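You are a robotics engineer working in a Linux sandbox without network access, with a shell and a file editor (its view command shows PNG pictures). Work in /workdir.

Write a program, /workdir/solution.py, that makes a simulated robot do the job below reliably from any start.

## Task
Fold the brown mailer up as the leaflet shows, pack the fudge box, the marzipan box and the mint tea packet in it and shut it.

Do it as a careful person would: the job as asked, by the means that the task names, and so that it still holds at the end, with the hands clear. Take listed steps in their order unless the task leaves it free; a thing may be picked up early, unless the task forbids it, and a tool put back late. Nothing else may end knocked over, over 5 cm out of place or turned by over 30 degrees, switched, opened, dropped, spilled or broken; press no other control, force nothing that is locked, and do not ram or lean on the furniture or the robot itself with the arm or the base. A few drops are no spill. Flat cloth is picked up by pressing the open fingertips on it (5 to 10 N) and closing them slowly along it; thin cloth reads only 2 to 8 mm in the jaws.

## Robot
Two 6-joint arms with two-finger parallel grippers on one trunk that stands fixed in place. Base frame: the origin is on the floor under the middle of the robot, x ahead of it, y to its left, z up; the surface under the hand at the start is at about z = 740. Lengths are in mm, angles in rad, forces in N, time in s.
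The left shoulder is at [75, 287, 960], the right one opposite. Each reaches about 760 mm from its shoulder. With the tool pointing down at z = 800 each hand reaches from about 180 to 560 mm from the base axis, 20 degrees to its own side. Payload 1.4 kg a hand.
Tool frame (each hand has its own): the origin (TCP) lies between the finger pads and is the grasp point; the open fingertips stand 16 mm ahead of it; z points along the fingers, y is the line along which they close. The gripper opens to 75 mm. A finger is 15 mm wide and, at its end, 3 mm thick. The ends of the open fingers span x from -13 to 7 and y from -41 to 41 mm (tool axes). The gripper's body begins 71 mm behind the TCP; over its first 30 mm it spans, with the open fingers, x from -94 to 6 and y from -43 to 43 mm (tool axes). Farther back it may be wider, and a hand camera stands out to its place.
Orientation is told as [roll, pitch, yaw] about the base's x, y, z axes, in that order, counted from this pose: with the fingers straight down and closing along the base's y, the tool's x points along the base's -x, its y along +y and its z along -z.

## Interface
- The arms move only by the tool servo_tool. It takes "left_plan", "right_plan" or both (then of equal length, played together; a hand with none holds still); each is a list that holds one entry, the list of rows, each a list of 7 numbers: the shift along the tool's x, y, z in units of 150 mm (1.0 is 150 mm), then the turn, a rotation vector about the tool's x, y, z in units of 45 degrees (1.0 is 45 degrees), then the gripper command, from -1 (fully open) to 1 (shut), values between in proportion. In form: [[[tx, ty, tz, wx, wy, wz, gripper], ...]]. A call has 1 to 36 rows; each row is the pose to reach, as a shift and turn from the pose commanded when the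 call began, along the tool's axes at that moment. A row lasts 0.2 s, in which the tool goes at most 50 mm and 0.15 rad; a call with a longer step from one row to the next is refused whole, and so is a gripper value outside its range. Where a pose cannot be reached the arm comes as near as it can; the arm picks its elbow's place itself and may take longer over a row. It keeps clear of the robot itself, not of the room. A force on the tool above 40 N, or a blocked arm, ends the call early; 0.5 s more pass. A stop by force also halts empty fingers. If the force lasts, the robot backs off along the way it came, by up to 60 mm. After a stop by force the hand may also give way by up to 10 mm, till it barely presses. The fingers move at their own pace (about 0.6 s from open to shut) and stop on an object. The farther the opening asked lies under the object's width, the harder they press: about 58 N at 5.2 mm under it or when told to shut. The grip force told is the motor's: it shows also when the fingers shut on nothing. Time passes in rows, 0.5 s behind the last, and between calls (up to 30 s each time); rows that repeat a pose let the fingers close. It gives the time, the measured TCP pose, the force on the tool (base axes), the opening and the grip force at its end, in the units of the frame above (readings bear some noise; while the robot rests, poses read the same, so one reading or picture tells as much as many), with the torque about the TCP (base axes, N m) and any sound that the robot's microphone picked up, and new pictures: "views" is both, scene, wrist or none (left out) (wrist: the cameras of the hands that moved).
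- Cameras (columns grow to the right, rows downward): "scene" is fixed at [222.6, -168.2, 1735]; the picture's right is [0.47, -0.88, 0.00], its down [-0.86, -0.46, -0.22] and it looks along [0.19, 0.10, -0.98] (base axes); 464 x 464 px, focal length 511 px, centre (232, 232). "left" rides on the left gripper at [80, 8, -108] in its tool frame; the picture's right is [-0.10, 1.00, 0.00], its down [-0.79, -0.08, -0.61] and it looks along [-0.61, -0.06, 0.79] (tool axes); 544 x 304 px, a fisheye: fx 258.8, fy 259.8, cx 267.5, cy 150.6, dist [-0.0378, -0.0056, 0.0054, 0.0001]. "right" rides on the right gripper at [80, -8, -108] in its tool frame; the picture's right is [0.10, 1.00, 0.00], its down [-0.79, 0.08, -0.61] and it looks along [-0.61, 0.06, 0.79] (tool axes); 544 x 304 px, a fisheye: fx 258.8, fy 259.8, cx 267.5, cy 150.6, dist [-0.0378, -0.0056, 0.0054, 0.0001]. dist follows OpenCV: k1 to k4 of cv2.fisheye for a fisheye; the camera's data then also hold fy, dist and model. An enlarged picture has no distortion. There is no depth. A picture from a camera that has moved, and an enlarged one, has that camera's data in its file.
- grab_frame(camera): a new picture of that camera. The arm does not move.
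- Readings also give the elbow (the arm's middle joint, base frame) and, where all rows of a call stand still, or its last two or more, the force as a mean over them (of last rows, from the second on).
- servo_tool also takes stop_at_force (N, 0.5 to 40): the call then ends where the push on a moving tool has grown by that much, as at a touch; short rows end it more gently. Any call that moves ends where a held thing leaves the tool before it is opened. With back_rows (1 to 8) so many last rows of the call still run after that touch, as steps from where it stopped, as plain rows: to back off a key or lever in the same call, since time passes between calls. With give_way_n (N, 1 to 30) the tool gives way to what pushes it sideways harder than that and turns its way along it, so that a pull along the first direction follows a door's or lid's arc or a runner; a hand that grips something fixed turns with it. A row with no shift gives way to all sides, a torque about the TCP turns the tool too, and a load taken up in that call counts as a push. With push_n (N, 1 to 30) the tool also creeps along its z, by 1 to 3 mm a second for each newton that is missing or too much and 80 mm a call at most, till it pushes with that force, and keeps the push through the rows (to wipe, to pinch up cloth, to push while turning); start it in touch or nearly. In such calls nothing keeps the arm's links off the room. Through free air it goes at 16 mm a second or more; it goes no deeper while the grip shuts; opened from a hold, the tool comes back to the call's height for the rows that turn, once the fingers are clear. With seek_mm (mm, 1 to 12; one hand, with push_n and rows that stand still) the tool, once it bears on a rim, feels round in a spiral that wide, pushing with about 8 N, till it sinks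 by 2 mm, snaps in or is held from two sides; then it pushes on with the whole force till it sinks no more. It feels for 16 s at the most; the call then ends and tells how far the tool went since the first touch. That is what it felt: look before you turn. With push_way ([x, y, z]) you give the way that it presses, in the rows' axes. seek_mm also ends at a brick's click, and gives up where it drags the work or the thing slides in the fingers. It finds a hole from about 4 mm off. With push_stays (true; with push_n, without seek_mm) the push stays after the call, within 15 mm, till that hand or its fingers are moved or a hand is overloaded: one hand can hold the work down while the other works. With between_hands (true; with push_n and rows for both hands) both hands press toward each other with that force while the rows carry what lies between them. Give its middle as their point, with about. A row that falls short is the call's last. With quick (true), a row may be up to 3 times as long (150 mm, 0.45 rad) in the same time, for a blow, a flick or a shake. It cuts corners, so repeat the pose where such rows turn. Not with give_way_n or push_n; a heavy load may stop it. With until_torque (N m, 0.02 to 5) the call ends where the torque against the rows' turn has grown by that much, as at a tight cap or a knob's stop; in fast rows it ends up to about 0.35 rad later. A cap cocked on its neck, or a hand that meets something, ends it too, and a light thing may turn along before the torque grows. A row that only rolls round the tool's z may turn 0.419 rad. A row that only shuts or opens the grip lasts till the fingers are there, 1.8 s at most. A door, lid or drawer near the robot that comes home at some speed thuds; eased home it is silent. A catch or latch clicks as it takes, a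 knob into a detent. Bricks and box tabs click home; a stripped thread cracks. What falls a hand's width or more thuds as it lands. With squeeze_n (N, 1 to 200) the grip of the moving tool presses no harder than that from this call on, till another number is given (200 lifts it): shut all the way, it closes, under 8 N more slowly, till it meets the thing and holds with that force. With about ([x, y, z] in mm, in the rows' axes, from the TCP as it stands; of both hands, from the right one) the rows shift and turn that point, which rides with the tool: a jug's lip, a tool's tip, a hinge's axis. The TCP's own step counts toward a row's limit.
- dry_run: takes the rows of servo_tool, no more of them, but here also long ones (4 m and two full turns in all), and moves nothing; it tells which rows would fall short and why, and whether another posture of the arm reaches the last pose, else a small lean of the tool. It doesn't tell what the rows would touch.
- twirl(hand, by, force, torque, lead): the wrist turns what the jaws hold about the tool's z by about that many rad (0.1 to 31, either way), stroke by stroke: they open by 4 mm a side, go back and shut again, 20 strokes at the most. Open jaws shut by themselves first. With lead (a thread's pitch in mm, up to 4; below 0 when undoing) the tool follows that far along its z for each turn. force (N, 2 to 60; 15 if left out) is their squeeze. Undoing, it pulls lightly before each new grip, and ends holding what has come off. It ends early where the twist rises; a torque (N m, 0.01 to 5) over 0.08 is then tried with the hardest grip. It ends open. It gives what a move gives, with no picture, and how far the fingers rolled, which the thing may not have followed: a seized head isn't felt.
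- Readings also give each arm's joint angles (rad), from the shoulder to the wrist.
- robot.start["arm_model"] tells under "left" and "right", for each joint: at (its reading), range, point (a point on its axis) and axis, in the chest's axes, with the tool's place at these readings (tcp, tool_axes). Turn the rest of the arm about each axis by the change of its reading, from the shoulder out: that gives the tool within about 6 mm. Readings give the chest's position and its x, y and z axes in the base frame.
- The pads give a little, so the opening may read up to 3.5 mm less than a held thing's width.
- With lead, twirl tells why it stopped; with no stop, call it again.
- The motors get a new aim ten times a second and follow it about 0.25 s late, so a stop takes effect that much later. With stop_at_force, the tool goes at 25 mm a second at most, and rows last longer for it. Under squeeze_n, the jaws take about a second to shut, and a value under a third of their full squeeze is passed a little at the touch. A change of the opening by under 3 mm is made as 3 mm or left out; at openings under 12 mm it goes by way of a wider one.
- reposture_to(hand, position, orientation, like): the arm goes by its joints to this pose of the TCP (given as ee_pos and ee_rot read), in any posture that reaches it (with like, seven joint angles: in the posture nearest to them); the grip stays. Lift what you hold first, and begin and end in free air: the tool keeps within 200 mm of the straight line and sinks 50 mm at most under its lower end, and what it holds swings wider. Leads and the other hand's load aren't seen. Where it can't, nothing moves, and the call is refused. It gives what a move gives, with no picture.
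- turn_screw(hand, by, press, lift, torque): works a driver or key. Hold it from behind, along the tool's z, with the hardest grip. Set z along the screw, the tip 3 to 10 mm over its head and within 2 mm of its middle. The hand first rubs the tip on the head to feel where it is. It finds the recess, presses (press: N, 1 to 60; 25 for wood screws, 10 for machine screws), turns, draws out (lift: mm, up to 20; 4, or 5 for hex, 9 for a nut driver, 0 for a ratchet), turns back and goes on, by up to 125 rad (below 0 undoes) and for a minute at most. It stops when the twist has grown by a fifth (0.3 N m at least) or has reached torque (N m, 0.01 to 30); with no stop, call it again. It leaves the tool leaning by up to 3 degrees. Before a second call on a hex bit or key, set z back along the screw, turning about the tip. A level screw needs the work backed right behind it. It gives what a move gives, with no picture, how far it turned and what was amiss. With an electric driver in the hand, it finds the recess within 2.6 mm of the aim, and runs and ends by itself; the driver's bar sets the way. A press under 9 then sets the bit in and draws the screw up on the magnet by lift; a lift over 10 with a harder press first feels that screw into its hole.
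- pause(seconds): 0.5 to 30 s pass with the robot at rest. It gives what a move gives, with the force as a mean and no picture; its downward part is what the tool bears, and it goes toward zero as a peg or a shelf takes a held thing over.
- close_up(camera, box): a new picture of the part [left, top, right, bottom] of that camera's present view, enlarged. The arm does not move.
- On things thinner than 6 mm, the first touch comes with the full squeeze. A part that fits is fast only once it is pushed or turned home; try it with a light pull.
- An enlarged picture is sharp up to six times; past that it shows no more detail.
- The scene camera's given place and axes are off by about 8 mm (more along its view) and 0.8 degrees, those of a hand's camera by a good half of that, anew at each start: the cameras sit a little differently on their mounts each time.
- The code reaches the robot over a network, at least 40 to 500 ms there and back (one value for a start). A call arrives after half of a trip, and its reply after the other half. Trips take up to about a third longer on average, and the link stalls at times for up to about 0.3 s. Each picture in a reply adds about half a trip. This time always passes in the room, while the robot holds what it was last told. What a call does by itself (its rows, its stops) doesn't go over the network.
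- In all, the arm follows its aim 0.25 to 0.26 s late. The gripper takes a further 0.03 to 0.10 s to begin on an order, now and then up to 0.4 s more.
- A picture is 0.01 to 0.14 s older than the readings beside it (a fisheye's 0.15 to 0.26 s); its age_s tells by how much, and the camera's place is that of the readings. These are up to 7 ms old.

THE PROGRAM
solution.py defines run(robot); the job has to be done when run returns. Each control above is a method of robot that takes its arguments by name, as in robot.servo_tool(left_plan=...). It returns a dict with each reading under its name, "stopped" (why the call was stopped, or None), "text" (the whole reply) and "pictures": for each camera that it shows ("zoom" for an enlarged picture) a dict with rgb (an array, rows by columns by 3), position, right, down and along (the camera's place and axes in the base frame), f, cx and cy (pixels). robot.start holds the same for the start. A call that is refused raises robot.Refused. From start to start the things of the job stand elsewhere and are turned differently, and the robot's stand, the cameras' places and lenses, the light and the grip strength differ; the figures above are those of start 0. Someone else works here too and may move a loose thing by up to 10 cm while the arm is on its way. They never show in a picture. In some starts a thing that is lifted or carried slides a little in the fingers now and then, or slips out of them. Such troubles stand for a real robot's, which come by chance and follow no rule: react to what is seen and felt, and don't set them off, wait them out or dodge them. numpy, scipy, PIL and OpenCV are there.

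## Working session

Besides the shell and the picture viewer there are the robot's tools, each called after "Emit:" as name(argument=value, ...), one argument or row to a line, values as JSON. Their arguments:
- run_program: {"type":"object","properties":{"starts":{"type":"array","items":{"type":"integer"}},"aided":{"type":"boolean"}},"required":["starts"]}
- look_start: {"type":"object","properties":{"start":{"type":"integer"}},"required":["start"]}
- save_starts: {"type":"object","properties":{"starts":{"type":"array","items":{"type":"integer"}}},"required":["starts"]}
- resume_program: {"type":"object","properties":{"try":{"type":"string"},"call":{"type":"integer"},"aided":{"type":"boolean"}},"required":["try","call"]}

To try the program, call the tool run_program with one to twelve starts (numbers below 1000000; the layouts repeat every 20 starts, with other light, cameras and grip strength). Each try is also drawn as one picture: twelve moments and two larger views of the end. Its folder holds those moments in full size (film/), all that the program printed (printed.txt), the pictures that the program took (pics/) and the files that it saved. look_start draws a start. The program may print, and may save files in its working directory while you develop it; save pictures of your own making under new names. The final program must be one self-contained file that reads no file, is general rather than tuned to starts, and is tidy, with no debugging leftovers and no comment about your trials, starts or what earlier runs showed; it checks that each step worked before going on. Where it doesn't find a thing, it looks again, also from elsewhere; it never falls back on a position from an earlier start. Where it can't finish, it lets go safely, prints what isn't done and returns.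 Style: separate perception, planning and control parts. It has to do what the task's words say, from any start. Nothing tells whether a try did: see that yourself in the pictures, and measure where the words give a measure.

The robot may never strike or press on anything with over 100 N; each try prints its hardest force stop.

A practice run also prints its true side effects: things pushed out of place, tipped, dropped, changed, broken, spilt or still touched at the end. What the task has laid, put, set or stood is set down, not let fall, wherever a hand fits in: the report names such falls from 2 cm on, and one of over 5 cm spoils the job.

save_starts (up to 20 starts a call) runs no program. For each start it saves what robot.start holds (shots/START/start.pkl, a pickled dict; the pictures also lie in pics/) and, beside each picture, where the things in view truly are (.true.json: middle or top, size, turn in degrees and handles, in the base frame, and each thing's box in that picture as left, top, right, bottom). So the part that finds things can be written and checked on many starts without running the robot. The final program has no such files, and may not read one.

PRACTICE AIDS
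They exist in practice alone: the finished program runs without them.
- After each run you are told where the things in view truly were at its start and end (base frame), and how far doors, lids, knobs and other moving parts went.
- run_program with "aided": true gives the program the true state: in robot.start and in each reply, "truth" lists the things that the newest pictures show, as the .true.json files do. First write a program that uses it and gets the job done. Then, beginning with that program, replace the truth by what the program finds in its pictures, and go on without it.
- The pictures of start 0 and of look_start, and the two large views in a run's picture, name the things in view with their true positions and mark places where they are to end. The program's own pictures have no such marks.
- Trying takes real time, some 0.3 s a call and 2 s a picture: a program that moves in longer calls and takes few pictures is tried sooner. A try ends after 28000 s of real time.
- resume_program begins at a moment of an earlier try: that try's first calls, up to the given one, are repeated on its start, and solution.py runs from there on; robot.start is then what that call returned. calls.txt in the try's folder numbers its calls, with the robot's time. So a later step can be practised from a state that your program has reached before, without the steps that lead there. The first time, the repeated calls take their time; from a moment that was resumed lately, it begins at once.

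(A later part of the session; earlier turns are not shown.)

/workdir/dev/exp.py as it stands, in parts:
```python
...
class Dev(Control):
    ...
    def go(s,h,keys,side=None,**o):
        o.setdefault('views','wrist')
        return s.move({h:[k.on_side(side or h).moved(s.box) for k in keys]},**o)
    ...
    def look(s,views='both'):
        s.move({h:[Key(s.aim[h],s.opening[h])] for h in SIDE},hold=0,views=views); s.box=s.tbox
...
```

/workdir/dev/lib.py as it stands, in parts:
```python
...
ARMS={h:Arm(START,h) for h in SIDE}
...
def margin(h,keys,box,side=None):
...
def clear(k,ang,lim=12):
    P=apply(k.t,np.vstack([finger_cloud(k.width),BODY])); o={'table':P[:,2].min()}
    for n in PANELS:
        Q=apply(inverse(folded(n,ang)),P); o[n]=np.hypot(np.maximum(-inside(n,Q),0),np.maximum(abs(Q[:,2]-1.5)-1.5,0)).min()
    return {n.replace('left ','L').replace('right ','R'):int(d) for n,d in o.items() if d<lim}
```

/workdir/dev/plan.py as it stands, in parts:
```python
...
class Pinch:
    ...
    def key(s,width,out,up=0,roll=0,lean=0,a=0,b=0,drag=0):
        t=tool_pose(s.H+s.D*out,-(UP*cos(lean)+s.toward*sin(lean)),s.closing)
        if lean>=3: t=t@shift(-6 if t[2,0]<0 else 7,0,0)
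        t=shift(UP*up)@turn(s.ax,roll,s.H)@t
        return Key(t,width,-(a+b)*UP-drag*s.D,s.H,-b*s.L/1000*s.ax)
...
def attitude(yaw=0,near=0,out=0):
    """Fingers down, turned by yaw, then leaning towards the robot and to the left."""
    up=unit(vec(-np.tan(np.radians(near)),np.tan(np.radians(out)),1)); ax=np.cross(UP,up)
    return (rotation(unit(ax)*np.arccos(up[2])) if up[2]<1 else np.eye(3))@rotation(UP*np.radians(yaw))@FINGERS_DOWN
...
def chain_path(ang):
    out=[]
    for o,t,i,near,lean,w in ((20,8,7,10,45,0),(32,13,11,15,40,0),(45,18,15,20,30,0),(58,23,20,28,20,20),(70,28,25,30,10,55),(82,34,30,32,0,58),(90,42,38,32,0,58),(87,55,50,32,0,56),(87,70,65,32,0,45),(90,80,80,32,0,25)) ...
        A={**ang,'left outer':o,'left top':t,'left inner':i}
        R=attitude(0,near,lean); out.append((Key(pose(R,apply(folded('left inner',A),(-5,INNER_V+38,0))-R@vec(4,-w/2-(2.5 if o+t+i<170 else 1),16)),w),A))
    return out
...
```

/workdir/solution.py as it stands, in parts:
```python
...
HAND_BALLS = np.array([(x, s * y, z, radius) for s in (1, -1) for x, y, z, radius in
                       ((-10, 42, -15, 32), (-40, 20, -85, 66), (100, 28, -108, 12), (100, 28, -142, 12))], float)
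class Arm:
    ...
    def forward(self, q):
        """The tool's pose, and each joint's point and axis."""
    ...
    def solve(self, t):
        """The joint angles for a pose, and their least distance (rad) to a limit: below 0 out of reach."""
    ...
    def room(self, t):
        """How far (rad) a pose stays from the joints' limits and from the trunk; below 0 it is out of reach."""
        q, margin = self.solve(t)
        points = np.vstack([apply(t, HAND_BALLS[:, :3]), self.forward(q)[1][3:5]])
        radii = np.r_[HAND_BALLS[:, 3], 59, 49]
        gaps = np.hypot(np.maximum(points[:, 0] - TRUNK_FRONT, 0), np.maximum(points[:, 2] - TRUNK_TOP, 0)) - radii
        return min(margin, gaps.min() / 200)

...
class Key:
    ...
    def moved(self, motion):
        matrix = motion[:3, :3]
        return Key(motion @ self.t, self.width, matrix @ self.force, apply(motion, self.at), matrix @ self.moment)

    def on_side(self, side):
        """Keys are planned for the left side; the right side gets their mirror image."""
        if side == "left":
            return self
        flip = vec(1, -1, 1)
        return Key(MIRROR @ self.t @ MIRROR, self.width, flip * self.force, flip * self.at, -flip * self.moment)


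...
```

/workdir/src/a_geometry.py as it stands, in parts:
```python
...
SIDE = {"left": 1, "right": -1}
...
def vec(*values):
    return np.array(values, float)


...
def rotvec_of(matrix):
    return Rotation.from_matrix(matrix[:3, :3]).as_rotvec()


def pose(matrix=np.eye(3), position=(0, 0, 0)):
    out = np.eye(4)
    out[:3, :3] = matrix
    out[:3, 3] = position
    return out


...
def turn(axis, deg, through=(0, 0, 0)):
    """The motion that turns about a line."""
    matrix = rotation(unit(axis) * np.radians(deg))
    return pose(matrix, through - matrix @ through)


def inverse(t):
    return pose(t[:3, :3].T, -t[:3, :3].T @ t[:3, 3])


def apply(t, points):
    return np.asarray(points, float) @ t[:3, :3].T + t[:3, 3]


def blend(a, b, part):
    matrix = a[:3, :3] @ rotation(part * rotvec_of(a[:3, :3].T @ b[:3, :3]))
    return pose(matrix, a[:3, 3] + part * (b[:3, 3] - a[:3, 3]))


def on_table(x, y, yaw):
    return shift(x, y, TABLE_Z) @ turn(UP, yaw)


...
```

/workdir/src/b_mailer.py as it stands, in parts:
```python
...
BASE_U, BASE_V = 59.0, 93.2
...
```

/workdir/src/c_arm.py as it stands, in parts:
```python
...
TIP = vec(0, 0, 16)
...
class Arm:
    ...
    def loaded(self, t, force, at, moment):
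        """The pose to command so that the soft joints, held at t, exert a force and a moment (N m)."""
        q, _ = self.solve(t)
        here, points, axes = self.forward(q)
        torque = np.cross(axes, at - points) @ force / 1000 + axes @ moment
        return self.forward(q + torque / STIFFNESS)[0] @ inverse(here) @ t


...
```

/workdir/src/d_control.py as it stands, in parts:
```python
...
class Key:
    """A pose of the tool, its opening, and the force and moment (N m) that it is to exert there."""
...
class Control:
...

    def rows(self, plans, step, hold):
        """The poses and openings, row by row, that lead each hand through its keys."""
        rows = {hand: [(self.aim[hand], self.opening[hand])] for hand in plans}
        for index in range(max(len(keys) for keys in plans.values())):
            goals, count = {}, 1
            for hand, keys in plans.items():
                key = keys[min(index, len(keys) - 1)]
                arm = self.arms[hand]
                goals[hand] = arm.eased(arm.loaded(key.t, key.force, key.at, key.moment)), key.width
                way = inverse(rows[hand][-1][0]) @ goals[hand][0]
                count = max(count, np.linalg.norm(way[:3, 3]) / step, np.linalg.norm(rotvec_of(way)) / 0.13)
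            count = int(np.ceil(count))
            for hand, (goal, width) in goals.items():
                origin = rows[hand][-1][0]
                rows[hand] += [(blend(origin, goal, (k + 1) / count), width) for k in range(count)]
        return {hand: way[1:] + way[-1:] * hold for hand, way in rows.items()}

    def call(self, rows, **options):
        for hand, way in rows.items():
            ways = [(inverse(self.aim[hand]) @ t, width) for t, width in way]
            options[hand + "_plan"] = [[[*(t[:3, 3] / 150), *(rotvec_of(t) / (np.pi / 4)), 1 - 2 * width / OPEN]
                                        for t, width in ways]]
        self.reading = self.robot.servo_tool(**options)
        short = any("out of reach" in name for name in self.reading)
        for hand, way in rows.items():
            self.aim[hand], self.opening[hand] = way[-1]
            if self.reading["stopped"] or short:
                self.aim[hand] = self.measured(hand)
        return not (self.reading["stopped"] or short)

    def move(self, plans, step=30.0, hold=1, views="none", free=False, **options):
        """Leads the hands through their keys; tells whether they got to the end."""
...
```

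```bash
cd /workdir; cat dev/exp.py dev/plan.py dev/e1.py; cat mk.sh lg; cat dev/lib.py
```

```text
import pickle,glob,traceback,time
np.set_printoptions(precision=1,suppress=True,linewidth=200)
LOG=open('log.txt','w')
def log(*a): print(*a,file=LOG); LOG.flush()
def tname(n):
    n=n.replace('brown mailer ','').replace('outer wall','outer').replace('inner wall','inner').replace('wall top','top').replace('lid wing','wing').replace('tuck flap','flap').replace(' wall','')
    return n
def abbr(n): return n.replace('left ','L').replace('right ','R').replace('front ear','fe').replace('back ear','be').replace('outer','out').replace('inner','in')
class Dev(Control):
    def __init__(s,robot):
        Control.__init__(s,robot); s.ang={}; s.rec=[]; s.states=[]; s.tbox=None; s.items={}; s.truth(robot.start); s.box=s.tbox
        if robot.start['clock']>0.5:
            best=None
            for f in sorted(glob.glob('/workdir/runs/*/state2.pkl'))[::-1][:80]:
                for st in pickle.load(open(f,'rb')):
                    d=abs(st['clock']-robot.start['clock'])*3+sum(np.abs(vec(*robot.start[h+'_ee_pos'])-st[h]).sum() for h in SIDE)
                    if best is None or d<best[0]: best=(d,st,f)
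            if best:
                log('resume',round(best[0],1),best[2][14:18])
                if best[0]<3:
                    st=best[1]; s.aim=dict(st['aim']); s.opening=dict(st['opening']); s.box=st['box']; s.ang={**st['ang'],**s.ang}; s.items={**st['items'],**s.items}
                    if s.tbox is None: s.tbox=st['tbox']
    def truth(s,r):
        o=[]
        for t in r.get('truth',[]):
            if t['name']=='brown mailer':
                s.tbox=on_table(*t['centre'][:2],t['yaw']+90); o.append('M%s%.0f t%s'%(vec(*t['centre']),t['yaw']+90,t['tilt']))
            elif 'now' in t and 'mailer' in t['name']:
                n=tname(t['name']); old=s.ang.get(n,0); s.ang[n]=t['now']
                if abs(t['now']-old)>1.5: o.append('%s=%.0f'%(abbr(n),t['now']))
            elif t['name'] in('fudge box','marzipan box','mint tea packet'): s.items[t['name'].split()[0]]=t
        return ' '.join(sorted(o))
    def save(s):
        r=s.reading; s.states.append(dict(clock=r['clock'],left=vec(*r['left_ee_pos']),right=vec(*r['right_ee_pos']),aim=dict(s.aim),opening=dict(s.opening),box=s.box,tbox=s.tbox,ang=dict(s.ang),items=dict(s.items)))
        pickle.dump(s.states,open('state2.pkl','wb'))
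    def tip(s,h,p=(0,0,16)): return apply(inverse(s.box)@s.measured(h),p)
    def note(s,hands,tag=''):
        r=s.reading; s.rec.append(r); t='#%.1f %s '%(r['clock'],tag); Q=s.box[:3,:3].T
        for h in hands: t+='%s%s r%.0f F%s w%.0f/%.0f '%(h[0].upper(),s.tip(h).round(),np.degrees(np.linalg.norm(rotvec_of(inverse(s.aim[h])@s.measured(h)))),(Q@s.force(h)).round(),s.width(h),r[h+'_finger_force'])
        ex={k[:20]:str(v)[:90] for k,v in r.items() if not any(k.endswith(e) for e in ('so far','stopped','text','clock','_pos','_rot','_force','_torque','_width','angles','_elbow','z of','position','axes','truth','pictures','mean force'))}
        log(t,(r['stopped'] or '')[:75],s.truth(r),ex or ''); s.save()
    def call(s,rows,**o):
        ok=Control.call(s,rows,**o); s.note(rows)
        if any('out of reach' in k for k in s.reading): raise RuntimeError('short')
        return ok
    def go(s,h,keys,side=None,**o):
        o.setdefault('views','wrist')
        return s.move({h:[k.on_side(side or h).moved(s.box) for k in keys]},**o)
    def pause(s,t): s.reading=s.robot.pause(seconds=t); s.note([])
    def look(s,views='both'):
        s.move({h:[Key(s.aim[h],s.opening[h])] for h in SIDE},hold=0,views=views); s.box=s.tbox
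    def park(s,*hs,**o):
        s.move({h:[Key(shift(0,0,max(0,900-s.aim[h][2,3]))@s.aim[h],s.opening[h]),Key(pose(rotation(UP*0.4*SIDE[h])@FINGERS_DOWN,(280,400*SIDE[h],1000)),75)] for h in hs},step=45,free=True,**o)
def run(robot):
    b=Dev(robot)
    try: main(b)
    except Exception: log(traceback.format_exc()[-250:])
    pickle.dump((robot.start,b.rec),open('rec.pkl','wb'))

def ear_grip(width,wall,ear,spin,depth=25,u=88,**load):
    t=tool_pose(vec(u,EAR_V+depth,CARD/2),vec(-sin(spin),-cos(spin),0),-UP)
    return Key(folded('left back ear',{'back':wall,'left back ear':ear})@t,width,**load)
PRESS=lambda n,m=0: dict(force=(0,0,-n),at=(59,75,1.5),moment=(0,-m,0))
class Pinch:
    def __init__(s,crease,outward,closing,toward,length):
        s.H=vec(*crease,CARD); s.D=vec(*outward,0); s.closing=vec(*closing,0); s.toward=vec(*toward,0); s.L=length; s.ax=np.cross(s.D,UP)
    def key(s,width,out,up=0,roll=0,lean=0,a=0,b=0,drag=0):
        t=tool_pose(s.H+s.D*out,-(UP*cos(lean)+s.toward*sin(lean)),s.closing)
        if lean>=3: t=t@shift(-6 if t[2,0]<0 else 7,0,0)
        t=shift(UP*up)@turn(s.ax,roll,s.H)@t
        return Key(t,width,-(a+b)*UP-drag*s.D,s.H,-b*s.L/1000*s.ax)
def pinch(b,h,P,top,lk,N=25,hold=15,gap=6):
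    L=P.L; s0=L+gap-37.5; w=L+4; s1=L-w/2
    b.go(h,[P.key(75,s0,60,-2.5)]); b.go(h,[P.key(75,s0,10,-2.5)],step=20)
    b.go(h,[P.key(75,s0,0,-2.5),P.key(75,s0,-3,-2.5,a=14,b=6)],step=5)
    b.go(h,[P.key(w,s1,-3,-2.5,a=20,b=4,drag=6)],hold=2)
    K=lambda t,w:P.key(w,s1,-3,t-2.5,lk*max(0,t-8),a=N,b=-min(3,t/5))
    b.go(h,[K(4,w),K(8,w-3),K(12,w-3),K(16,w-6)],step=6)
    b.go(h,[K(t,w-9) for t in np.arange(20,top+1,5)],step=6,hold=hold)
    b.go(h,[P.key(75,s1,8,top-7,lk*(top-13)),P.key(75,s1,15,top-17,lk*(top-23))])
EARP=Pinch((92,EAR_V),(0,1),(0,1),(-1,0),54)
def held(b,h,name,ang0,side=None):
    t=inverse(b.box)@b.measured(h)
    if (side or h)=='right': t=MIRROR@t@MIRROR
    t=inverse(folded(name,ang0))@t
    return lambda ang,width=0,**load: Key(folded(name,ang)@t,width,**load)
def finger_cloud(width):
    zs=np.arange(16,-58,-2.); P=[]
    for z in zs:
        x0=np.interp(-z,[-16,17,38,57],[-7,-38,-55,-95]); th=np.interp(-z,[-16,17,38,60],[2.5,7,14,24])
        for x in np.linspace(x0,6,int((6-x0)/3)+2):
            P+=[(x,s*(width/2+y),z) for s in (1,-1) for y in (0,th)]
    return np.array(P)
def inside(name,P):
    o=PANELS[name].outline; e=np.roll(o,-1,0)-o; e/=np.linalg.norm(e,axis=1)[:,None]
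    d=P[:,None,:2]-o
    return (e[:,0]*d[...,1]-e[:,1]*d[...,0]).min(1)
def attitude(yaw=0,near=0,out=0):
    """Fingers down, turned by yaw, then leaning towards the robot and to the left."""
    up=unit(vec(-np.tan(np.radians(near)),np.tan(np.radians(out)),1)); ax=np.cross(UP,up)
    return (rotation(unit(ax)*np.arccos(up[2])) if up[2]<1 else np.eye(3))@rotation(UP*np.radians(yaw))@FINGERS_DOWN
def push(name,angles,spot,R,width=0,gap=0,point=(0,0,16),**load):
    F=folded(name,angles); t=pose(R,apply(F,(*spot,0))-R@vec(*point))
    P=apply(inverse(F)@t,finger_cloud(width)); m=inside(name,P)>0
    return Key(shift(-F[:3,2]*((P[m,2].max() if m.any() else 0)+gap))@t,width,**load)
def ear_path(which,ang,top=155):
    n='left %s ear'%which; out=[]
    for a in (-15,0,25,50,75,100,120,140,top):
        A={**ang,n:a}
        if which=='front': k=push(n,A,(-96,EAR_V+34),attitude(-80,0,30))
        else: k=push(n,A,(93,EAR_V+np.interp(a,[0,90],[44,34])),attitude(np.interp(a,[40,120],[-15,-75]),np.interp(a,[0,50,75,150],[10,42,42,30]),np.interp(a,[50,120],[45,30])))
        out.append((k,A))
    return out
def chain_path(ang):
    out=[]
    for o,t,i,near,lean,w in ((20,8,7,10,45,0),(32,13,11,15,40,0),(45,18,15,20,30,0),(58,23,20,28,20,20),(70,28,25,30,10,55),(82,34,30,32,0,58),(90,42,38,32,0,58),(87,55,50,32,0,56),(87,70,65,32,0,45),(90,80,80,32,0,25)):
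        A={**ang,'left outer':o,'left top':t,'left inner':i}
        R=attitude(0,near,lean); out.append((Key(pose(R,apply(folded('left inner',A),(-5,INNER_V+38,0))-R@vec(4,-w/2-(2.5 if o+t+i<170 else 1),16)),w),A))
    return out
def slide(b,h,goal,N=12):
    K=lambda z,**l: Key(tool_pose(vec(0,0,z),-UP,Y),75,**l)
    b.go(h,[K(70)]); b.go(h,[K(12)],step=20); b.go(h,[K(3),K(2,force=(0,0,-N))],step=5)
    t=inverse(b.box)@b.measured(h); d=goal[:3,3]-b.box[:3,3]; f=unit(d)*N*.5
    b.move({h:[Key(blend(b.box,goal,s)@t,75,f-N*UP) for s in (0.05,1)]},step=12,views='wrist')
    b.box=goal; b.go(h,[K(3),K(70)]); b.box=b.tbox
def side_grip(b,h,sp):
    E=lambda w,a,d=25,up=0: ear_grip(w,0,a,sp,d,90).moved(shift(0,0,up))
    b.go(h,[E(46,42,up=60).moved(shift(0,35,0)),E(46,42,up=8).moved(shift(0,40,0))])
    b.go(h,[E(46,42,up=7)],step=12)
    b.go(h,[E(30,42,up=3),E(15,42,28),E(0,42,30)],hold=3); b.box=b.tbox
def fold_back_ear(b,h,sp=-15):
    n='left back ear'
    pinch(b,h,EARP,40,0.8); b.box=b.tbox; side_grip(b,h,sp)
    H=held(b,h,n,{n:42}); K=lambda a,N,M,w=0: H({n:a},w,force=(0,0,-N),at=(90,EAR_V,0),moment=(M,0,0))
    b.go(h,[K(60,5,.03),K(90,8,.06),K(120,8,.1),K(140,8,.12)],hold=25)
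    b.go(h,[K(110,6,.04),K(84,3,0)]); b.go(h,[K(84,0,0,30),K(84,0,0,30).moved(shift(0,0,70))]); b.box=b.tbox
def raise_back(b,h,away=8,near=44,N=14):
    n='left back ear'; t0=b.ang.get('back',0); a=b.ang[h+' back ear']; end=min(92,t0+away+near)
    def E(w,back=0):
        k=ear_grip(w,t0,a,t0+away,depth=32,u=92); k.t=k.t@shift(0,0,-back); return k
    b.go(h,[E(30,90),E(30,50)],views='none'); b.go(h,[E(30)],step=12,views='none'); b.go(h,[E(0)],hold=4); b.box=b.tbox
    H=held(b,h,n,{'back':t0,n:a}); K=lambda t,N,M,w=0,at=(59,80,1.5): H({'back':t,n:88},w,force=(0,0,-N),at=at,moment=(0,-M,0))
    M=lambda t:min(.55,.012*(t-t0))
    b.go(h,[K(t0,10,0)]+[K(t,N,M(t)) for t in np.arange(t0+15,end-5,15)]+[K(end,N,M(end))],hold=2)
    def free():
        r=.62*(end-12); b.go(h,[K((end+r)/2,10,.2),K(r,5,0)],views='none'); k=K(r,0,0,30); b.go(h,[k,k,Key(k.t@shift(0,0,-60),30)]); b.box=b.tbox
    return K,free,end
FRONTP=Pinch((-BASE_U,50),(-1,0),(1,0),(0,1),62)
def front_grip(width,wall,spin,depth=30,v=50,**load):
    t=tool_pose(vec(-BASE_U-depth,v,CARD/2),vec(cos(spin),-sin(spin),0),UP)
    return Key(folded('front',{'front':wall})@t,width,**load)
def press_key(u,v,z,N=0,out=28,near=0,w=60):
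    R=attitude(-90,near,out); return Key(pose(R,vec(u,v,CARD+z)-R@vec(6,0,16)),w,force=(0,0,-N),at=(u,v,CARD))
def press(b,h,u,v,N=25,**k):
    b.go(h,[press_key(u,v+30,120,**k),press_key(u,v,25,**k)],views='none',step=40,free=True)
    for z in (-2,-6,-10):
        b.go(h,[press_key(u,v,z,4,**k)],step=6,views='none')
        if b.force(h)[2]>9: break
    z=b.tip(h,(6,0,16))[2]-CARD-0.12*(N-b.force(h)[2])
    b.go(h,[press_key(u,v,z,N,**k)],step=4,views='none')
def unpress(b,h,u,v,**k): b.go(h,[press_key(u,v,5,**k),press_key(u,v+10,50,**k),press_key(u,v+60,130,**k)],views='none')
def stroke_key(name,A,edge,R,depth,width,push=0,T=0,outer=1,corner=None):
    """Pad of the outer finger against a panel's edge or face."""
    F=folded(name,A); E=apply(F,(*edge,0)); along=F[:3,:3]@PANELS[name].outward; n=F[:3,2]
    tip=E+depth*(R[:,2] if R[:,2]@n<0 else -along)
    cx=(6 if R[2,0]<0 else -7) if corner is None else corner
    return Key(pose(R,tip-R@vec(cx,outer*width/2,16)),width,force=-push*along+T*n,at=tip)
def lift_edge(b,h,name,edge,R,w,push,outer=1):
    D=PANELS[name].outward; K=lambda o,z,f=(0,0,0): Key(stroke_key(name,{},edge,R,0,w,outer=outer).moved(shift(D*o+UP*z)).t,w,force=f,at=(*edge,0))
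    b.go(h,[K(30,120),K(9,30)],step=40); b.go(h,[K(9,10),K(9,-1,-4*UP)],step=5)
    k=K(0,0); pt=apply(inverse(k.t),(*edge,0)); m=lambda: b.tip(h,pt*vec(1,SIDE[h],1))*vec(1,SIDE[h],1)
    z0=m()[2]+0.12*(b.force(h)[2]-3)
    b.go(h,[K(3,z0,-5*UP),K(0,z0,-push*D-7*UP)],step=6)
    off=D*((m()-vec(*edge,0))@D)+z0*UP; log('offset',off); return shift(off)
def ear_stroke():
    n='left back ear'; out=[]
    for a,lean,d,p,T in ((0,9,0,11,0),(4,9,0,11,.5),(8,9,0,11,1),(12,10,0,11,1),(16,12,0,11,1),(20,15,0,11,1.5),(25,20,0,10,1.5),(30,25,0,9,1.5),(37,30,3,6,2),(45,33,10,3,2),(55,33,15,1,2),(70,28,16,0,2),(90,22,16,0,2.5),(110,18,16,0,3),(130,15,16,0,3),(148,15,16,0,3.5)):
        out.append(stroke_key(n,{n:a},(86,144),attitude(np.interp(a,[10,45],[12,0]),10,lean),d,40,p,T))
    return out
def ear_sweep(a0):
    n='left back ear'; out=[]; d0=(54*sin(a0)-3)/cos(30)
    for a,lean,d,p,T in ((a0,30,d0,0,0),(a0+5,30,d0,3,.5),(37,32,d0,4,1.5),(50,33,d0,3,2),(62,30,14,1,2),(75,26,15,0,2),(90,22,16,0,2.5),(110,18,16,0,3),(130,15,16,0,3),(148,15,16,0,3.5)):
        out.append(stroke_key(n,{n:a},(86,144),attitude(0,10,lean),d,40,p,T))
    return out
def front_sweep(a0,v=60):
    out=[]; d0=62*sin(a0)-4
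    for a,near,d,p,T in ((a0,10,d0,0,0),(a0+5,10,d0,4,1),(40,12,d0,5,2.5),(52,12,d0,4,3),(65,12,15,2,3.5),(78,10,15,0,4.5),(92,5,15,0,5),(110,0,15,0,6),(130,0,15,0,7),(150,0,15,0,8)):
        out.append(stroke_key('front',{'front':a},(FRONT_EDGE_U,v),attitude(-90,near,np.interp(a,[30,90],[15,28])),d,32,p,T,outer=-1))
    return out
def wall_grip(width,wall,v=25,depth=28,spin=28,**load):
    t=tool_pose(vec(-BASE_U-depth,v,CARD/2),vec(cos(spin),-sin(spin),0),UP)
    return Key(folded('front',{'front':wall})@t,width,**load)
def hold_front(b,h,N=25,du=0):
    a=b.ang['front']; up=lambda k,d: Key(k.t@shift(0,0,-d),k.width)
    b.go(h,[up(wall_grip(36,a),130),up(wall_grip(36,a),55)],step=40,views='none'); b.go(h,[wall_grip(36,a)],step=15,views='none'); b.go(h,[wall_grip(0,a)],hold=4); b.box=b.tbox
    H=held(b,h,'front',{'front':a}); b.box=b.box@shift(du,0,0); b.go(h,[H({'front':a}).moved(shift(0,0,4)),H({'front':85},force=(0,0,-N),at=(-59,25,0))],step=5,hold=2); b.box=b.tbox
    return lambda: b.go(h,[H({'front':a}),H({'front':a},36),H({'front':a},36),up(H({'front':a},36),60),up(H({'front':a},36),130)],views='none')
def front_ear_path(top=152):
    n='left front ear'; out=[]
    for a in (-18,0,25,50,75,100,120,138,top):
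        A={'front':85,n:a}; k=push(n,A,(-86,EAR_V+46),attitude(-90,0,np.interp(a,[25,120],[20,42]))); k.force=folded(n,A)[:3,2]*np.interp(a,[0,150],[0,4]); out.append(k)
    return out
def down(b,h): return list(b.aim[h][:3,:3].T@-UP)
def back_stroke(b,h,away=6,near=46,N=18):
    n='left back ear'; a=b.ang[h+' back ear']; t0=b.ang.get('back',0); end=min(93,t0+away+near)
    def E(w,back=0):
        k=ear_grip(w,t0,a,min(t0+away,44),depth=33,u=78+t0*.15); k.t=k.t@shift(0,0,-back); return k
    b.go(h,[E(30,90),E(30,50)],views='none'); b.go(h,[E(30)],step=12,views='none'); b.go(h,[E(0)],hold=4); b.box=b.tbox
    H=held(b,h,n,{'back':t0,n:a})
    K=lambda t,up=0,w=0,N=3: H({'back':t,n:88},w,force=(0,0,-N),at=(59,85,0),moment=(0,-.009*(t-t0),0)).moved(shift(0,0,up))
    if t0<30: b.go(h,[K(t,6) for t in np.linspace(t0,36,3)])
    t1=max(t0,36); b.go(h,[K(t1+3,0,N=N)],step=4)
    b.go(h,[K(t,N=N) for t in np.linspace(t1+6,end,5)],step=4,hold=2,push_n=N,push_way=down(b,h)); b.pause(5)
    return K,end
def back_free(b,h,K,end):
    r=.62*(end-12)+8; k=K(r,1,30); b.go(h,[K((r+end)/2,N=10),K(r,1),k,k,k,Key(k.t@shift(0,0,-60),30)]); b.box=b.tbox
def fold_front(b,h):
    o=OTHER[h]; b.park(o)
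    pinch(b,h,Pinch((-BASE_U,35),(-1,0),(1,0),(0,1),62),48,0.6,N=20); b.box=b.tbox
    K=front_sweep(b.ang['front'],45); hk=dict(w=36,out=22,near=5)
    b.go(h,[K[0].moved(shift(-15,20,70))])
    press(b,o,24,42,N=27,**hk)
    b.go(h,[K[0].moved(shift(-15,0,25))],views='none'); b.go(h,[K[0].moved(shift(-14,0,0)),K[0]],step=6)
    for k in K[-3:]: k.force=k.force*1.6
    for i,j in ((1,4),(4,7)): b.go(h,K[i:j],step=10)
    b.go(h,K[7:],step=10,hold=25)
    b.go(h,[K[-3],K[-5],K[-6].moved(shift(-5,0,0)),K[-6].moved(shift(0,40,70))]); unpress(b,o,24,42,**hk); b.box=b.tbox
def fold_front_ear(b,h):
    o=OTHER[h]; b.park(h)
    free=hold_front(b,o,du=355-b.box[0,3]); K=front_ear_path(); z=K[0].t[:3,2]
    b.go(h,[K[0].moved(shift(-130*z)),K[0]],step=30,views='none')
    b.go(h,K[1:6],step=12); b.go(h,K[6:],step=12,hold=25)
    b.go(h,[K[-3],K[-4].moved(shift(0,10,0)),K[-4].moved(shift(0,40,70))],step=15); free()
def tipped(t): return turn(Y,t,(BASE_U,0,0))
def tip_back(b,h):
    a=b.ang['back']; R=attitude(0,22,0)
    K=lambda t,gap=0: Key(pose(R,apply(folded('back',{'back':t}),(160,40,CARD+gap))-R@vec(0,0,16)),0)
    b.go(h,[K(a,30).moved(shift(-20,0,60)),K(a,15)],free=True,views='none'); b.go(h,[K(t) for t in np.linspace(a,6,4)],step=10); b.go(h,[K(6).moved(shift(0,0,130))],free=True)
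def take_front(b,h,top=130,v=35,spin=20):
    t=b.ang['back']; G=lambda tilt,a,w,back=0,M=0: Key(tipped(tilt)@wall_grip(w,a,v,32,spin).t@shift(0,0,-back),w)
    b.go(h,[G(t,0,45,130),G(t,0,45,60)],free=True,views='none'); b.go(h,[G(t,0,45)],step=15,views='none'); b.go(h,[G(t,0,0)],hold=4)
    def K(tilt,a,M,N=None):
        k=G(tilt,a,0); k.at=apply(tipped(tilt),(-59,v,0)); k.force=-UP*(M/0.118 if N is None else N); k.moment=Y*M; return k
    b.go(h,[K(t*.66,25,.2),K(t*.33,48,.35),K(3,72,.5)],step=15)
    b.go(h,[K(3,100,.65),K(3,top,.85)],hold=28)
    b.go(h,[K(3,100,.3),K(1,82,0,0)]); b.box=b.tbox
    return K
def hold_back(b,h,near=40,N=24):
    n='left back ear'; a=b.ang[h+' back ear']; t0=b.ang['back']
    def E(w,back=0):
        k=ear_grip(w,t0,a,44,depth=33,u=87); k.t=k.t@shift(0,0,-back); return k
    b.go(h,[E(30,90),E(30,50)],views='none',free=True); b.go(h,[E(30)],step=12,views='none'); b.go(h,[E(0)],hold=4); b.box=b.tbox
    H=held(b,h,n,{'back':t0,n:a}); pad=vec(-4,0,5); top=44+near
    def K(t,N,M):
        p=apply(H({'back':t,n:90}).t,pad); R=H({'back':min(t,top),n:90}).t[:3,:3]
        return Key(pose(R,p-R@pad),0,force=(0,0,-N),at=p,moment=(0,-M,0))
    b.go(h,[K(t0+5,8,.05),K(65,14,.1),K(top,18,.1)],step=6)
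    b.go(h,[K(90,N,0)],squeeze_n=22,hold=3); b.go(h,[K(90,N,0)],squeeze_n=200,hold=3); b.box=b.tbox
def main(b):
    b.look(); fold_front_ear(b,'right')
    b.park('right'); b.look(); hold_back(b,'left')
    b.look()
cat src/*.py dev/exp.py dev/plan.py dev/e1.py > solution.py
#!/bin/bash
d=$(ls -d /workdir/runs/${1}* | tail -1); python3 - $d ${2:-220} <<'P'
import sys,re
d=sys.argv[1]; t=open(d+'/log.txt').read()
calls={}
try:
    for l in open(d+'/calls.txt'):
        w=l.split()
        if len(w)>3 and w[0].isdigit(): calls.setdefault(w[1],w[0])
except Exception: pass
t=re.sub(r' +',' ',t.replace('\n',' ')).replace('[ ','[').replace(' ]',']').replace('. ',' ').replace('.]',']').replace('-0 ','0 ')
for l in t.split('#'):
    m=re.match(r'(\d+\.\d) ',l)
    if m:
        c=min(calls,key=lambda k:abs(float(k)-float(m[1]))) if calls else None
        l=(calls[c] if c else m[1])+l[m.end()-1:]
    if l.strip(): print(l[:int(sys.argv[2])].rstrip())
P
import sys,glob,pickle,os
for f in sorted(glob.glob('/workdir/src/*.py')): exec(compile(open(f).read(),f,'exec'),globals())
np.set_printoptions(precision=2,suppress=True,linewidth=200)
START=pickle.load(open('/workdir/shots/5/start.pkl','rb'))
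ARMS={h:Arm(START,h) for h in SIDE}
exec(compile(open('/workdir/dev/plan.py').read(),'plan.py','exec'),globals())
def margin(h,keys,box,side=None):
    m=9
    for k in keys:
        k=k.on_side(side or h).moved(box); a=ARMS[h]
        m=min(m,a.solve(k.t)[1],a.solve(a.loaded(k.t,k.force,k.at,k.moment))[1])
        P=apply(k.t,hand_corners(k.width)); pts=a.forward(a.solve(k.t)[0])[1]
        P=np.vstack([P,pts[3:5]]); r=np.r_[np.zeros(len(P)-2),59,49]
        g=np.hypot(np.maximum(P[:,0]-TRUNK_FRONT,0),np.maximum(P[:,2]-TRUNK_TOP,0))-r
        if g.min()<5: m=min(m,-0.99)
    return m
def rmap(jobs,xs=range(280,401,20),ys=(-60,0,60,120),rs=(-20,0,20)):
    print('x\\y,rot',*['%d,%d'%(y,r) for r in rs for y in ys])
    for x in xs: print(x,*[('| ' if y==ys[0] else '')+'%3d'%np.clip(100*min(margin(j[0],j[1],on_table(x,y,r),*j[2:]) for j in jobs),-99,99) for r in rs for y in ys])
def low(keys): return [int(apply(k.t,hand_corners(k.width))[hand_corners(0)[:,2]<10,2].min()) for k in keys]
def box_cloud(lo,hi):
    g=np.stack(np.meshgrid(*[np.linspace(a,b,int((b-a)/6)+2) for a,b in zip(lo,hi)]),-1).reshape(-1,3)
    return g[((g==lo)|(g==hi)).any(1)]
BODY=np.vstack([box_cloud((-100,-45,-110),(6,45,-71)),box_cloud((70,-28,-142),(100,28,-108)),box_cloud((-80,-35,-200),(-8,35,-110))])
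def clear(k,ang,lim=12):
    P=apply(k.t,np.vstack([finger_cloud(k.width),BODY])); o={'table':P[:,2].min()}
    for n in PANELS:
        Q=apply(inverse(folded(n,ang)),P); o[n]=np.hypot(np.maximum(-inside(n,Q),0),np.maximum(abs(Q[:,2]-1.5)-1.5,0)).min()
    return {n.replace('left ','L').replace('right ','R'):int(d) for n,d in o.items() if d<lim}
```

```bash
cd /workdir; ls runs | tail -3; ls runs/060_start5; ./lg 060 160 | tail -15; cat tmp/v.py; ls runs/060_start5/film runs/060_start5/pics | tail -30
```

```text
058_start5
059_start5
060_start5
calls.txt
film
film.png
log.txt
pics
printed.txt
rec.pkl
solution.py
state2.pkl
105 L[-70 30 25] r7 F[-2 1 22] w2/52 M[348 31 742]-8 t0 front=86
106 R[-89 -129 28] r1 F[0 -1 2] w0/40 M[348 31 742]-8 t0
107 R[-19 -88 35] r2 F[-3 -2 2] w0/40 M[348 31 742]-8 t0 Rfe=103
108 R[-48 -50 33] r0 F[-1 -4 3] w0/40 M[348 31 742]-8 t0 Rfe=166
109 R[-14 -123 106] r1 F[0 2 -4] w0/40 M[348 31 742]-8 t0 Rfe=96
110 L[-93 86 140] r1 F[-1 -2 -4] w36/0 M[346 31 741]-9 t0 front=77
111 R[-6 -435 243] r1 F[-5 1 -3] w75/0 M[346 31 741]-9 t0
112 L[-93 86 140] r1 F[0 -1 -2] w36/0 R[-6 -435 243] r1 F[-3 2 -3] w75/0 M[346 31 741]-9 t0
113 L[56 92 96] r1 F[0 1 2] w30/0 M[346 31 741]-9 t0
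114 L[57 90 45] r1 F[-1 1 3] w30/0 M[346 31 741]-9 t0
115 L[57 91 44] r1 F[7 -2 4] w2/52 M[347 30 742]-9 t0
116 L[25 90 27] r9 F[-4 1 20] w2/52 Lbe=90 M[346 31 742]-9 t0 back=84
117 L[16 91 19] r11 F[-1 2 22] w2/22 M[346 31 741]-9 t0 back=92
118 L[16 90 20] r12 F[-1 2 19] w2/52 M[346 31 741]-9 t0
119 L[17 89 20] r11 F[-1 1 20] w2/52 R[3 -435 243] r1 F[-2 1 -1] w75/0 M[346 31 741]-9 t0
import sys,glob,pickle,numpy as np,cv2
# v.py [run] cams scale cols idx...   (film = last film frame)
a=sys.argv[1:]; d=sorted(glob.glob('/workdir/runs/'+(a[0] if a[0]!='-' else '')+'*'))[-1]; sc=float(a[2]); cols=int(a[3])
ims=[]
for c in a[1].split(','):
    fs=sorted(glob.glob(d+'/film/*.png')) if c=='film' else sorted(glob.glob(d+'/pics/*_'+c+'.png'))
    for i in (a[4:] or ['-1']):
        if -len(fs)<=int(i)<len(fs):
            im=cv2.imread(fs[int(i)]); im=im[:,120:520] if c=='film' else im
            cv2.putText(im,fs[int(i)].split('/')[-1][:-4],(3,14),0,.5,(0,255,255)); ims.append(cv2.resize(im,None,fx=sc,fy=sc,interpolation=cv2.INTER_AREA if sc<1 else cv2.INTER_CUBIC))
rows=[ims[i:i+cols] for i in range(0,len(ims),cols)]
W=max(sum(i.shape[1] for i in r) for r in rows); out=[]
for r in rows:
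    H=max(i.shape[0] for i in r); o=np.zeros((H,W,3),np.uint8); x=0
    for i in r: o[:i.shape[0],x:x+i.shape[1]]=i; x+=i.shape[1]
    out.append(o)
cv2.imwrite('/workdir/tmp/a.png',np.vstack(out))
144_left.json
144_left.png
145_left.json
145_left.png
148_right.json
148_right.png
149_right.json
149_right.png
150_right.json
150_right.png
154_left.json
154_left.png
154_right.json
154_right.png
154_scene.json
154_scene.png
157_left.json
157_left.png
158_left.json
158_left.png
159_left.json
159_left.png
160_left.json
160_left.png
161_left.json
161_left.png
161_right.json
161_right.png
161_scene.json
161_scene.png
```

View /workdir/start0/pics/000_scene.png

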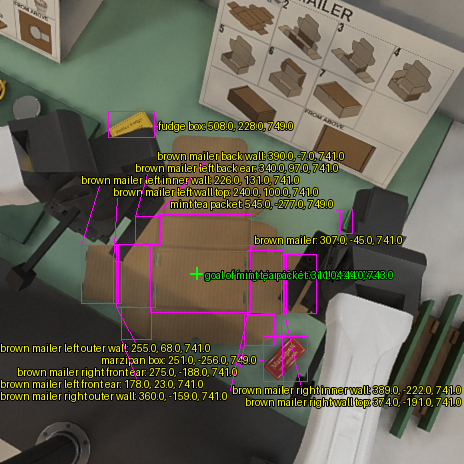

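```bash
cd /workdir; python3 tmp/v.py 060 film,scene,left 1.2 2
```

```text
(no output)
```

View /workdir/tmp/a.png

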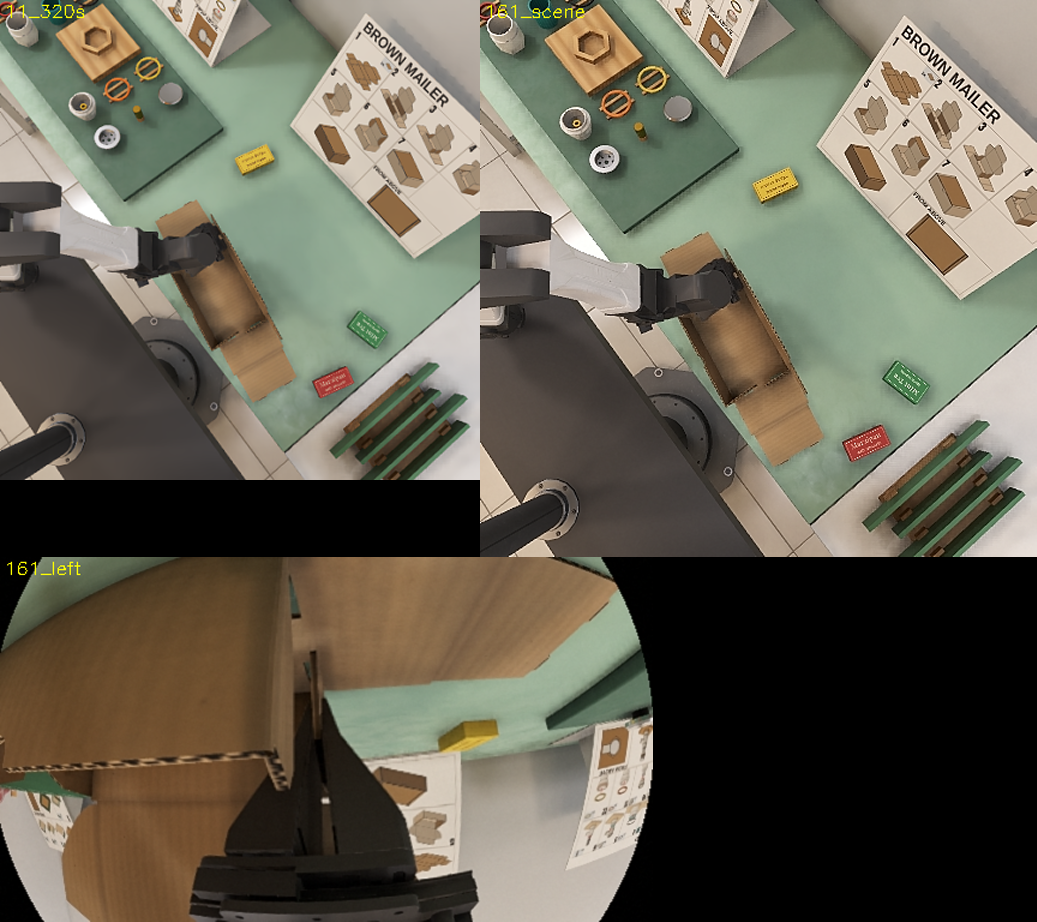

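```bash
cd /workdir; cat >> dev/plan.py <<'E'
def tilt_holder(b,h,deg):
    s=SIDE[h]; M=b.box@turn(X,-s*deg,(0,s*BASE_V,0))@inverse(b.box)
    return Key(M@b.aim[h],0)
def under_key(v,z,lean=40,u=0,w=0):
    R=attitude(0,25,lean); return Key(pose(R,vec(u,v,z)-R@TIP),w)
E
cat > dev/e1.py <<'E'
def main(b):
    b.look(); h,o='right','left'
    b.go(h,[under_key(260,120),under_key(245,25)],free=True,views='none')
    k0=Key(b.aim[o],0)
    b.move({o:[tilt_holder(b,o,10)]},views='both')
    b.go(h,[under_key(200,22)],step=12,views='both')
    b.move({o:[k0]},views='both')
    P=chain_path({})
    for k,A in P[0:]: b.go(h,[k],step=12)
    b.look()
E
cat > tmp/t.py <<'E'
exec(open('/workdir/dev/lib.py').read())
ang={'back':92,'front':77,'left front ear':97,'left back ear':88}
for k,A in chain_path(ang): print(apply(k.t,TIP).round(),k.width,round(margin('right',[k],on_table(346,31,-9)),2),clear(k,A))
for k in (under_key(245,25),under_key(200,22)): print(margin('right',[k],on_table(346,31,-9)),clear(k,ang,30))
E
python3 tmp/t.py; sh mk.sh
```

```text
[ -1. 192.  46.] 0 0.52 {'Linner': 0}
[ -1. 176.  70.] 0 0.48 {'Linner': 0}
[ -1. 153.  89.] 0 0.53 {'Linner': 0}
[ -1. 134.  97.] 20 0.59 {'Linner': 0}
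[ -0. 124.  98.] 55 0.72 {'Linner': 0}
[ -2. 100.  95.] 58 0.93 {'flap': 11, 'Linner': 0}
[-2. 81. 80.] 58 0.98 {'flap': 11, 'Linner': 0}
[-2. 83. 64.] 56 0.95 {'Linner': 0}
[-2. 84. 45.] 45 0.91 {'Louter': 8, 'Ltop': 9, 'Linner': 0}
[-2. 85. 33.] 25 0.9 {'Lfront ear': 8, 'Lback ear': 4, 'Louter': 3, 'Ltop': 4, 'Linner': 0}
0.29369293430126486 {'table': 21, 'Linner': 28}
0.289567129704178 {'table': 18, 'Linner': 15}
```

Emit:
resume_program(
  try="060_start5",
  call=119,
  aided=true,
)

```text
start 5: the program ran to its end; ended at 324 s after 2 calls; force stops 0; side effects: gift box left back ear is still touched; picture: runs/061_start5/film.png
truly, at the start (base frame, mm): brown mailer middle [386.0, 24.0, 741.0], turned -97.0 degrees; fudge box middle [598.0, 234.0, 749.0], turned -13.0 degrees; brown mailer inside top [390.0, 23.0, 743.0], turned -97.0 degrees; marzipan box middle [415.0, -254.0, 749.0], turned -15.0 degrees; mint tea packet middle [544.0, -218.0, 749.0], turned 103.0 degrees; waste strainer middle [361.0, 481.0, 765.0], turned -90.0 degrees; waste bowl middle [361.0, 571.0, 780.0], turned -90.0 degrees; brown mailer right inner wall middle [362.0, -169.0, 741.0], turned to 0.0 degrees (shut 90.0, open 0.0); brown mailer right front ear middle [283.0, -80.0, 741.0], turned to -0.0 degrees (shut 90.0, open 0.0); brown mailer right wall top middle [366.0, -135.0, 741.0], turned to 0.0 degrees (shut 90.0, open 0.0); brown mailer right outer wall middle [370.0, -100.0, 741.0], turned to -0.0 degrees (shut 90.0, open 0.0); thumb screw middle [451.0, 481.0, 779.0], turned -90.0 degrees; brown mailer right back ear middle [460.0, -103.0, 741.0], turned to 0.0 degrees (shut 90.0, open 0.0); waste gasket middle [451.0, 571.0, 765.0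], turned -90.0 degrees; brown mailer front wall middle [297.0, 35.0, 741.0], turned to 0.0 degrees (shut 90.0, open 0.0); long slat middle [461.0, -353.0, 770.0], turned -180.0 degrees
truly, at the end (base frame, mm): brown mailer middle [346.0, 31.0, 741.0], turned -99.0 degrees; fudge box middle [598.0, 234.0, 749.0], turned -13.0 degrees; brown mailer inside top [350.0, 30.0, 743.0], turned -99.0 degrees; marzipan box middle [415.0, -254.0, 749.0], turned -15.0 degrees; mint tea packet middle [544.0, -218.0, 749.0], turned 103.0 degrees; brown mailer left back ear middle [392.0, 115.0, 771.0], turned to 89.3 degrees (shut 90.0, open 0.0); brown mailer left outer wall middle [366.0, 154.0, 742.0], turned to 0.1 degrees (shut 90.0, open 0.0); brown mailer left front ear middle [320.0, 122.0, 777.0], turned to 97.9 degrees (shut 90.0, open 0.0); brown mailer left wall top middle [372.0, 188.0, 742.0], turned to 0.1 degrees (shut 90.0, open 0.0); brown mailer right inner wall middle [315.0, -161.0, 743.0], turned to -0.0 degrees (shut 90.0, open 0.0); brown mailer left lid wing middle [416.0, 126.0, 863.0], turned to 0.1 degrees (shut 90.0, open 0.0); brown mailer back wall middle [403.0, 21.0, 773.0], turned to 92.3 degrees (shut 90.0, open 0.0); brown mailer left inner wall middle [377.0, 222.0, 742.0], turned to 0.0 degrees (shut 90.0, open 0.0); brown mailer right wall top middle [321.0, -127.0, 742.0], turned to -0.0 degrees (shut 90.0, open 0.0); brown mailer front wall middle [281.0, 41.0, 772.0], turned to 76.6 degrees (shut 90.0, open 0.0); brown mailer lid middle [400.0, 22.0, 862.0], turned to 0.0 degrees (shut 90.0, open 0.0)
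truly, parts that move: brown mailer right inner wall turns from 90 (shut) to 0 (open) degrees: 0 at the start, 0 to 0 on the way, -0 at the end; brown mailer right front ear turns from 90 (shut) to 0 (open) degrees: -0 at the start, -0 to 165.6 on the way, 96.5 at the end; brown mailer right wall top turns from 90 (shut) to 0 (open) degrees: 0 at the start, 0 to 0 on the way, -0 at the end; brown mailer right outer wall turns from 90 (shut) to 0 (open) degrees: -0 at the start, -0 to 0.8 on the way, 0.7 at the end; brown mailer right back ear turns from 90 (shut) to 0 (open) degrees: 0 at the start, 0 to 87.8 on the way, 87.8 at the end; brown mailer front wall turns from 90 (shut) to 0 (open) degrees: 0 at the start, 0 to 85.9 on the way, 76.6 at the end; brown mailer left front ear turns from 90 (shut) to 0 (open) degrees: 97.9 at the start, 97.9 to 97.9 on the way, 97.9 at the end; brown mailer left outer wall turns from 90 (shut) to 0 (open) degrees: 0.3 at the start, 0.1 to 0.3 on the way, 0.1 at the end
```

```bash
cd /workdir; ./lg "" 300
```

```text
resume 0.5 060_
120 L[17 90 20] r11 F[0 1 18] w2/52 R[3 -435 243] r1 F[-2 1 -1] w75/0 M[346 31 741]-9 t0
121 R[-6 -247 54] r0 F[1 -1 3] w0/40 M[346 31 741]-9 t0 {'right hand out of re': "row 11 (row 11: the arm would meet the robot's body; short by 4.0 mm and 0.0 rad)"} ^^^^^^^^^^^^^^^^^^^^^^^^^^^^^ File "solution.py", line 393, in call if any('out of reach' in k for k in s.reading): raise RuntimeError
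```

```bash
cd /workdir; cat > tmp/t.py <<'E'
exec(open('/workdir/dev/lib.py').read())
box=on_table(346,31,-9); a=ARMS['right']
for z in (80,54,25):
    k=under_key(247,z).on_side('right').moved(box); q,m=a.solve(k.t); print(z,q,m,a.room(k.t)); print(a.forward(q)[1].round()); print(apply(k.t,HAND_BALLS[:,:3]).round())
print(a.range)
E
python3 tmp/t.py; ls tmp | head -80; grep -n "dry_run" -r dev/*.py runs/05[6-9]*/solution.py | head
```

```text
80 [-0.11 -0.02  2.7   0.    0.94  0.2 ] 0.3558922493496386 0.056635980296041485
[[  60. -300.  919.]
 [  80. -302.  960.]
 [  73. -301. 1224.]
 [ 236. -320. 1032.]
 [ 304. -328.  984.]
 [ 284. -305.  941.]]
[[ 303. -199.  871.]
 [ 301. -263.  918.]
 [ 164. -232.  893.]
 [ 150. -251.  917.]
 [ 303. -266.  820.]
 [ 300. -294.  894.]
 [ 164. -277.  859.]
 [ 149. -295.  883.]]
54 [-0.11  0.11  2.74 -0.16  0.94  0.2 ] 0.3183781749916266 -0.013493900228843926
[[  60. -300.  919.]
 [  80. -302.  960.]
 [ 107. -305. 1223.]
 [ 236. -320. 1006.]
 [ 304. -328.  958.]
 [ 284. -305.  915.]]
[[ 303. -199.  845.]
 [ 301. -263.  892.]
 [ 164. -232.  867.]
 [ 150. -251.  891.]
 [ 303. -266.  794.]
 [ 300. -294.  868.]
 [ 164. -277.  833.]
 [ 149. -295.  857.]]
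25 [-0.11  0.27  2.76 -0.36  0.94  0.2 ] 0.2950455328117716 -0.013493900228843926
[[  60. -300.  919.]
 [  80. -302.  960.]
 [ 151. -310. 1214.]
 [ 236. -320.  977.]
 [ 304. -328.  929.]
 [ 284. -305.  886.]]
[[ 303. -199.  816.]
 [ 301. -263.  863.]
 [ 164. -232.  838.]
 [ 150. -251.  862.]
 [ 303. -266.  765.]
 [ 300. -294.  839.]
 [ 164. -277.  804.]
 [ 149. -295.  828.]]
[[-2.58  3.02]
 [-1.54  2.06]
 [ 0.03  3.05]
 [-1.54  1.54]
 [ 0.03  3.11]
 [-2.06  2.06]]
a.png
aim.py
blank.png
col.pkl
colx.npy
crop.py
fing.py
fitbody.py
fitcol.py
kp.py
lay.py
log.txt
m0.png
m1.png
mont.py
prepcol.py
rect.py
show.py
t.py
tab.py
tab2.py
tops.py
v.py
runs/058_start5/solution.py:613:            r=b.robot.dry_run(left_plan=[[[*((inverse(b.aim[h])@t)[:3,3]/150),*(rotvec_of(inverse(b.aim[h])@t)/(np.pi/4)),1] for t in T]])
```

```bash
cd /workdir; python3 - <<'E'
s=open('src/d_control.py').read()
old=s[s.index("    def rows(self"):s.index("    def call(self")]
new='''    def between(self, stations, step):
        """Rows that lead from the present aim through the stations, none longer than a step."""
        rows = {hand: [(self.aim[hand], self.opening[hand])] for hand in stations}
        for index in range(max(len(way) for way in stations.values())):
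            goals = {hand: way[min(index, len(way) - 1)] for hand, way in stations.items()}
            ways = [inverse(rows[hand][-1][0]) @ goal for hand, (goal, _) in goals.items()]
            count = int(np.ceil(max(max(np.linalg.norm(way[:3, 3]) / step, np.linalg.norm(rotvec_of(way)) / 0.13, 1)
                                    for way in ways) - 1e-6))
            for hand, (goal, width) in goals.items():
                origin = rows[hand][-1][0]
                rows[hand] += [(blend(origin, goal, (k + 1) / count), width) for k in range(count)]
        return {hand: way[1:] for hand, way in rows.items()}

    def rows(self, plans, step, hold):
        """The poses and openings, row by row and all within reach, that lead each hand through its keys."""
        rows = {hand: [(self.arms[hand].loaded(key.t, key.force, key.at, key.moment), key.width) for key in keys]
                for hand, keys in plans.items()}
        for _ in range(2):
            eased = {hand: [(self.arms[hand].eased(t), width) for t, width in way] for hand, way in rows.items()}
            rows = self.between(eased, step)
        return {hand: way + way[-1:] * hold for hand, way in rows.items()}

'''
open('src/d_control.py','w').write(s.replace(old,new))
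s=open('dev/plan.py').read()
s=s.replace("R=attitude(0,25,lean); return Key(pose(R,vec(u,v,z)","R=attitude(0,5,lean); return Key(pose(R,vec(u,v,z)")
open('dev/plan.py','w').write(s)
E
sh mk.sh
```

```text
(no output)
```

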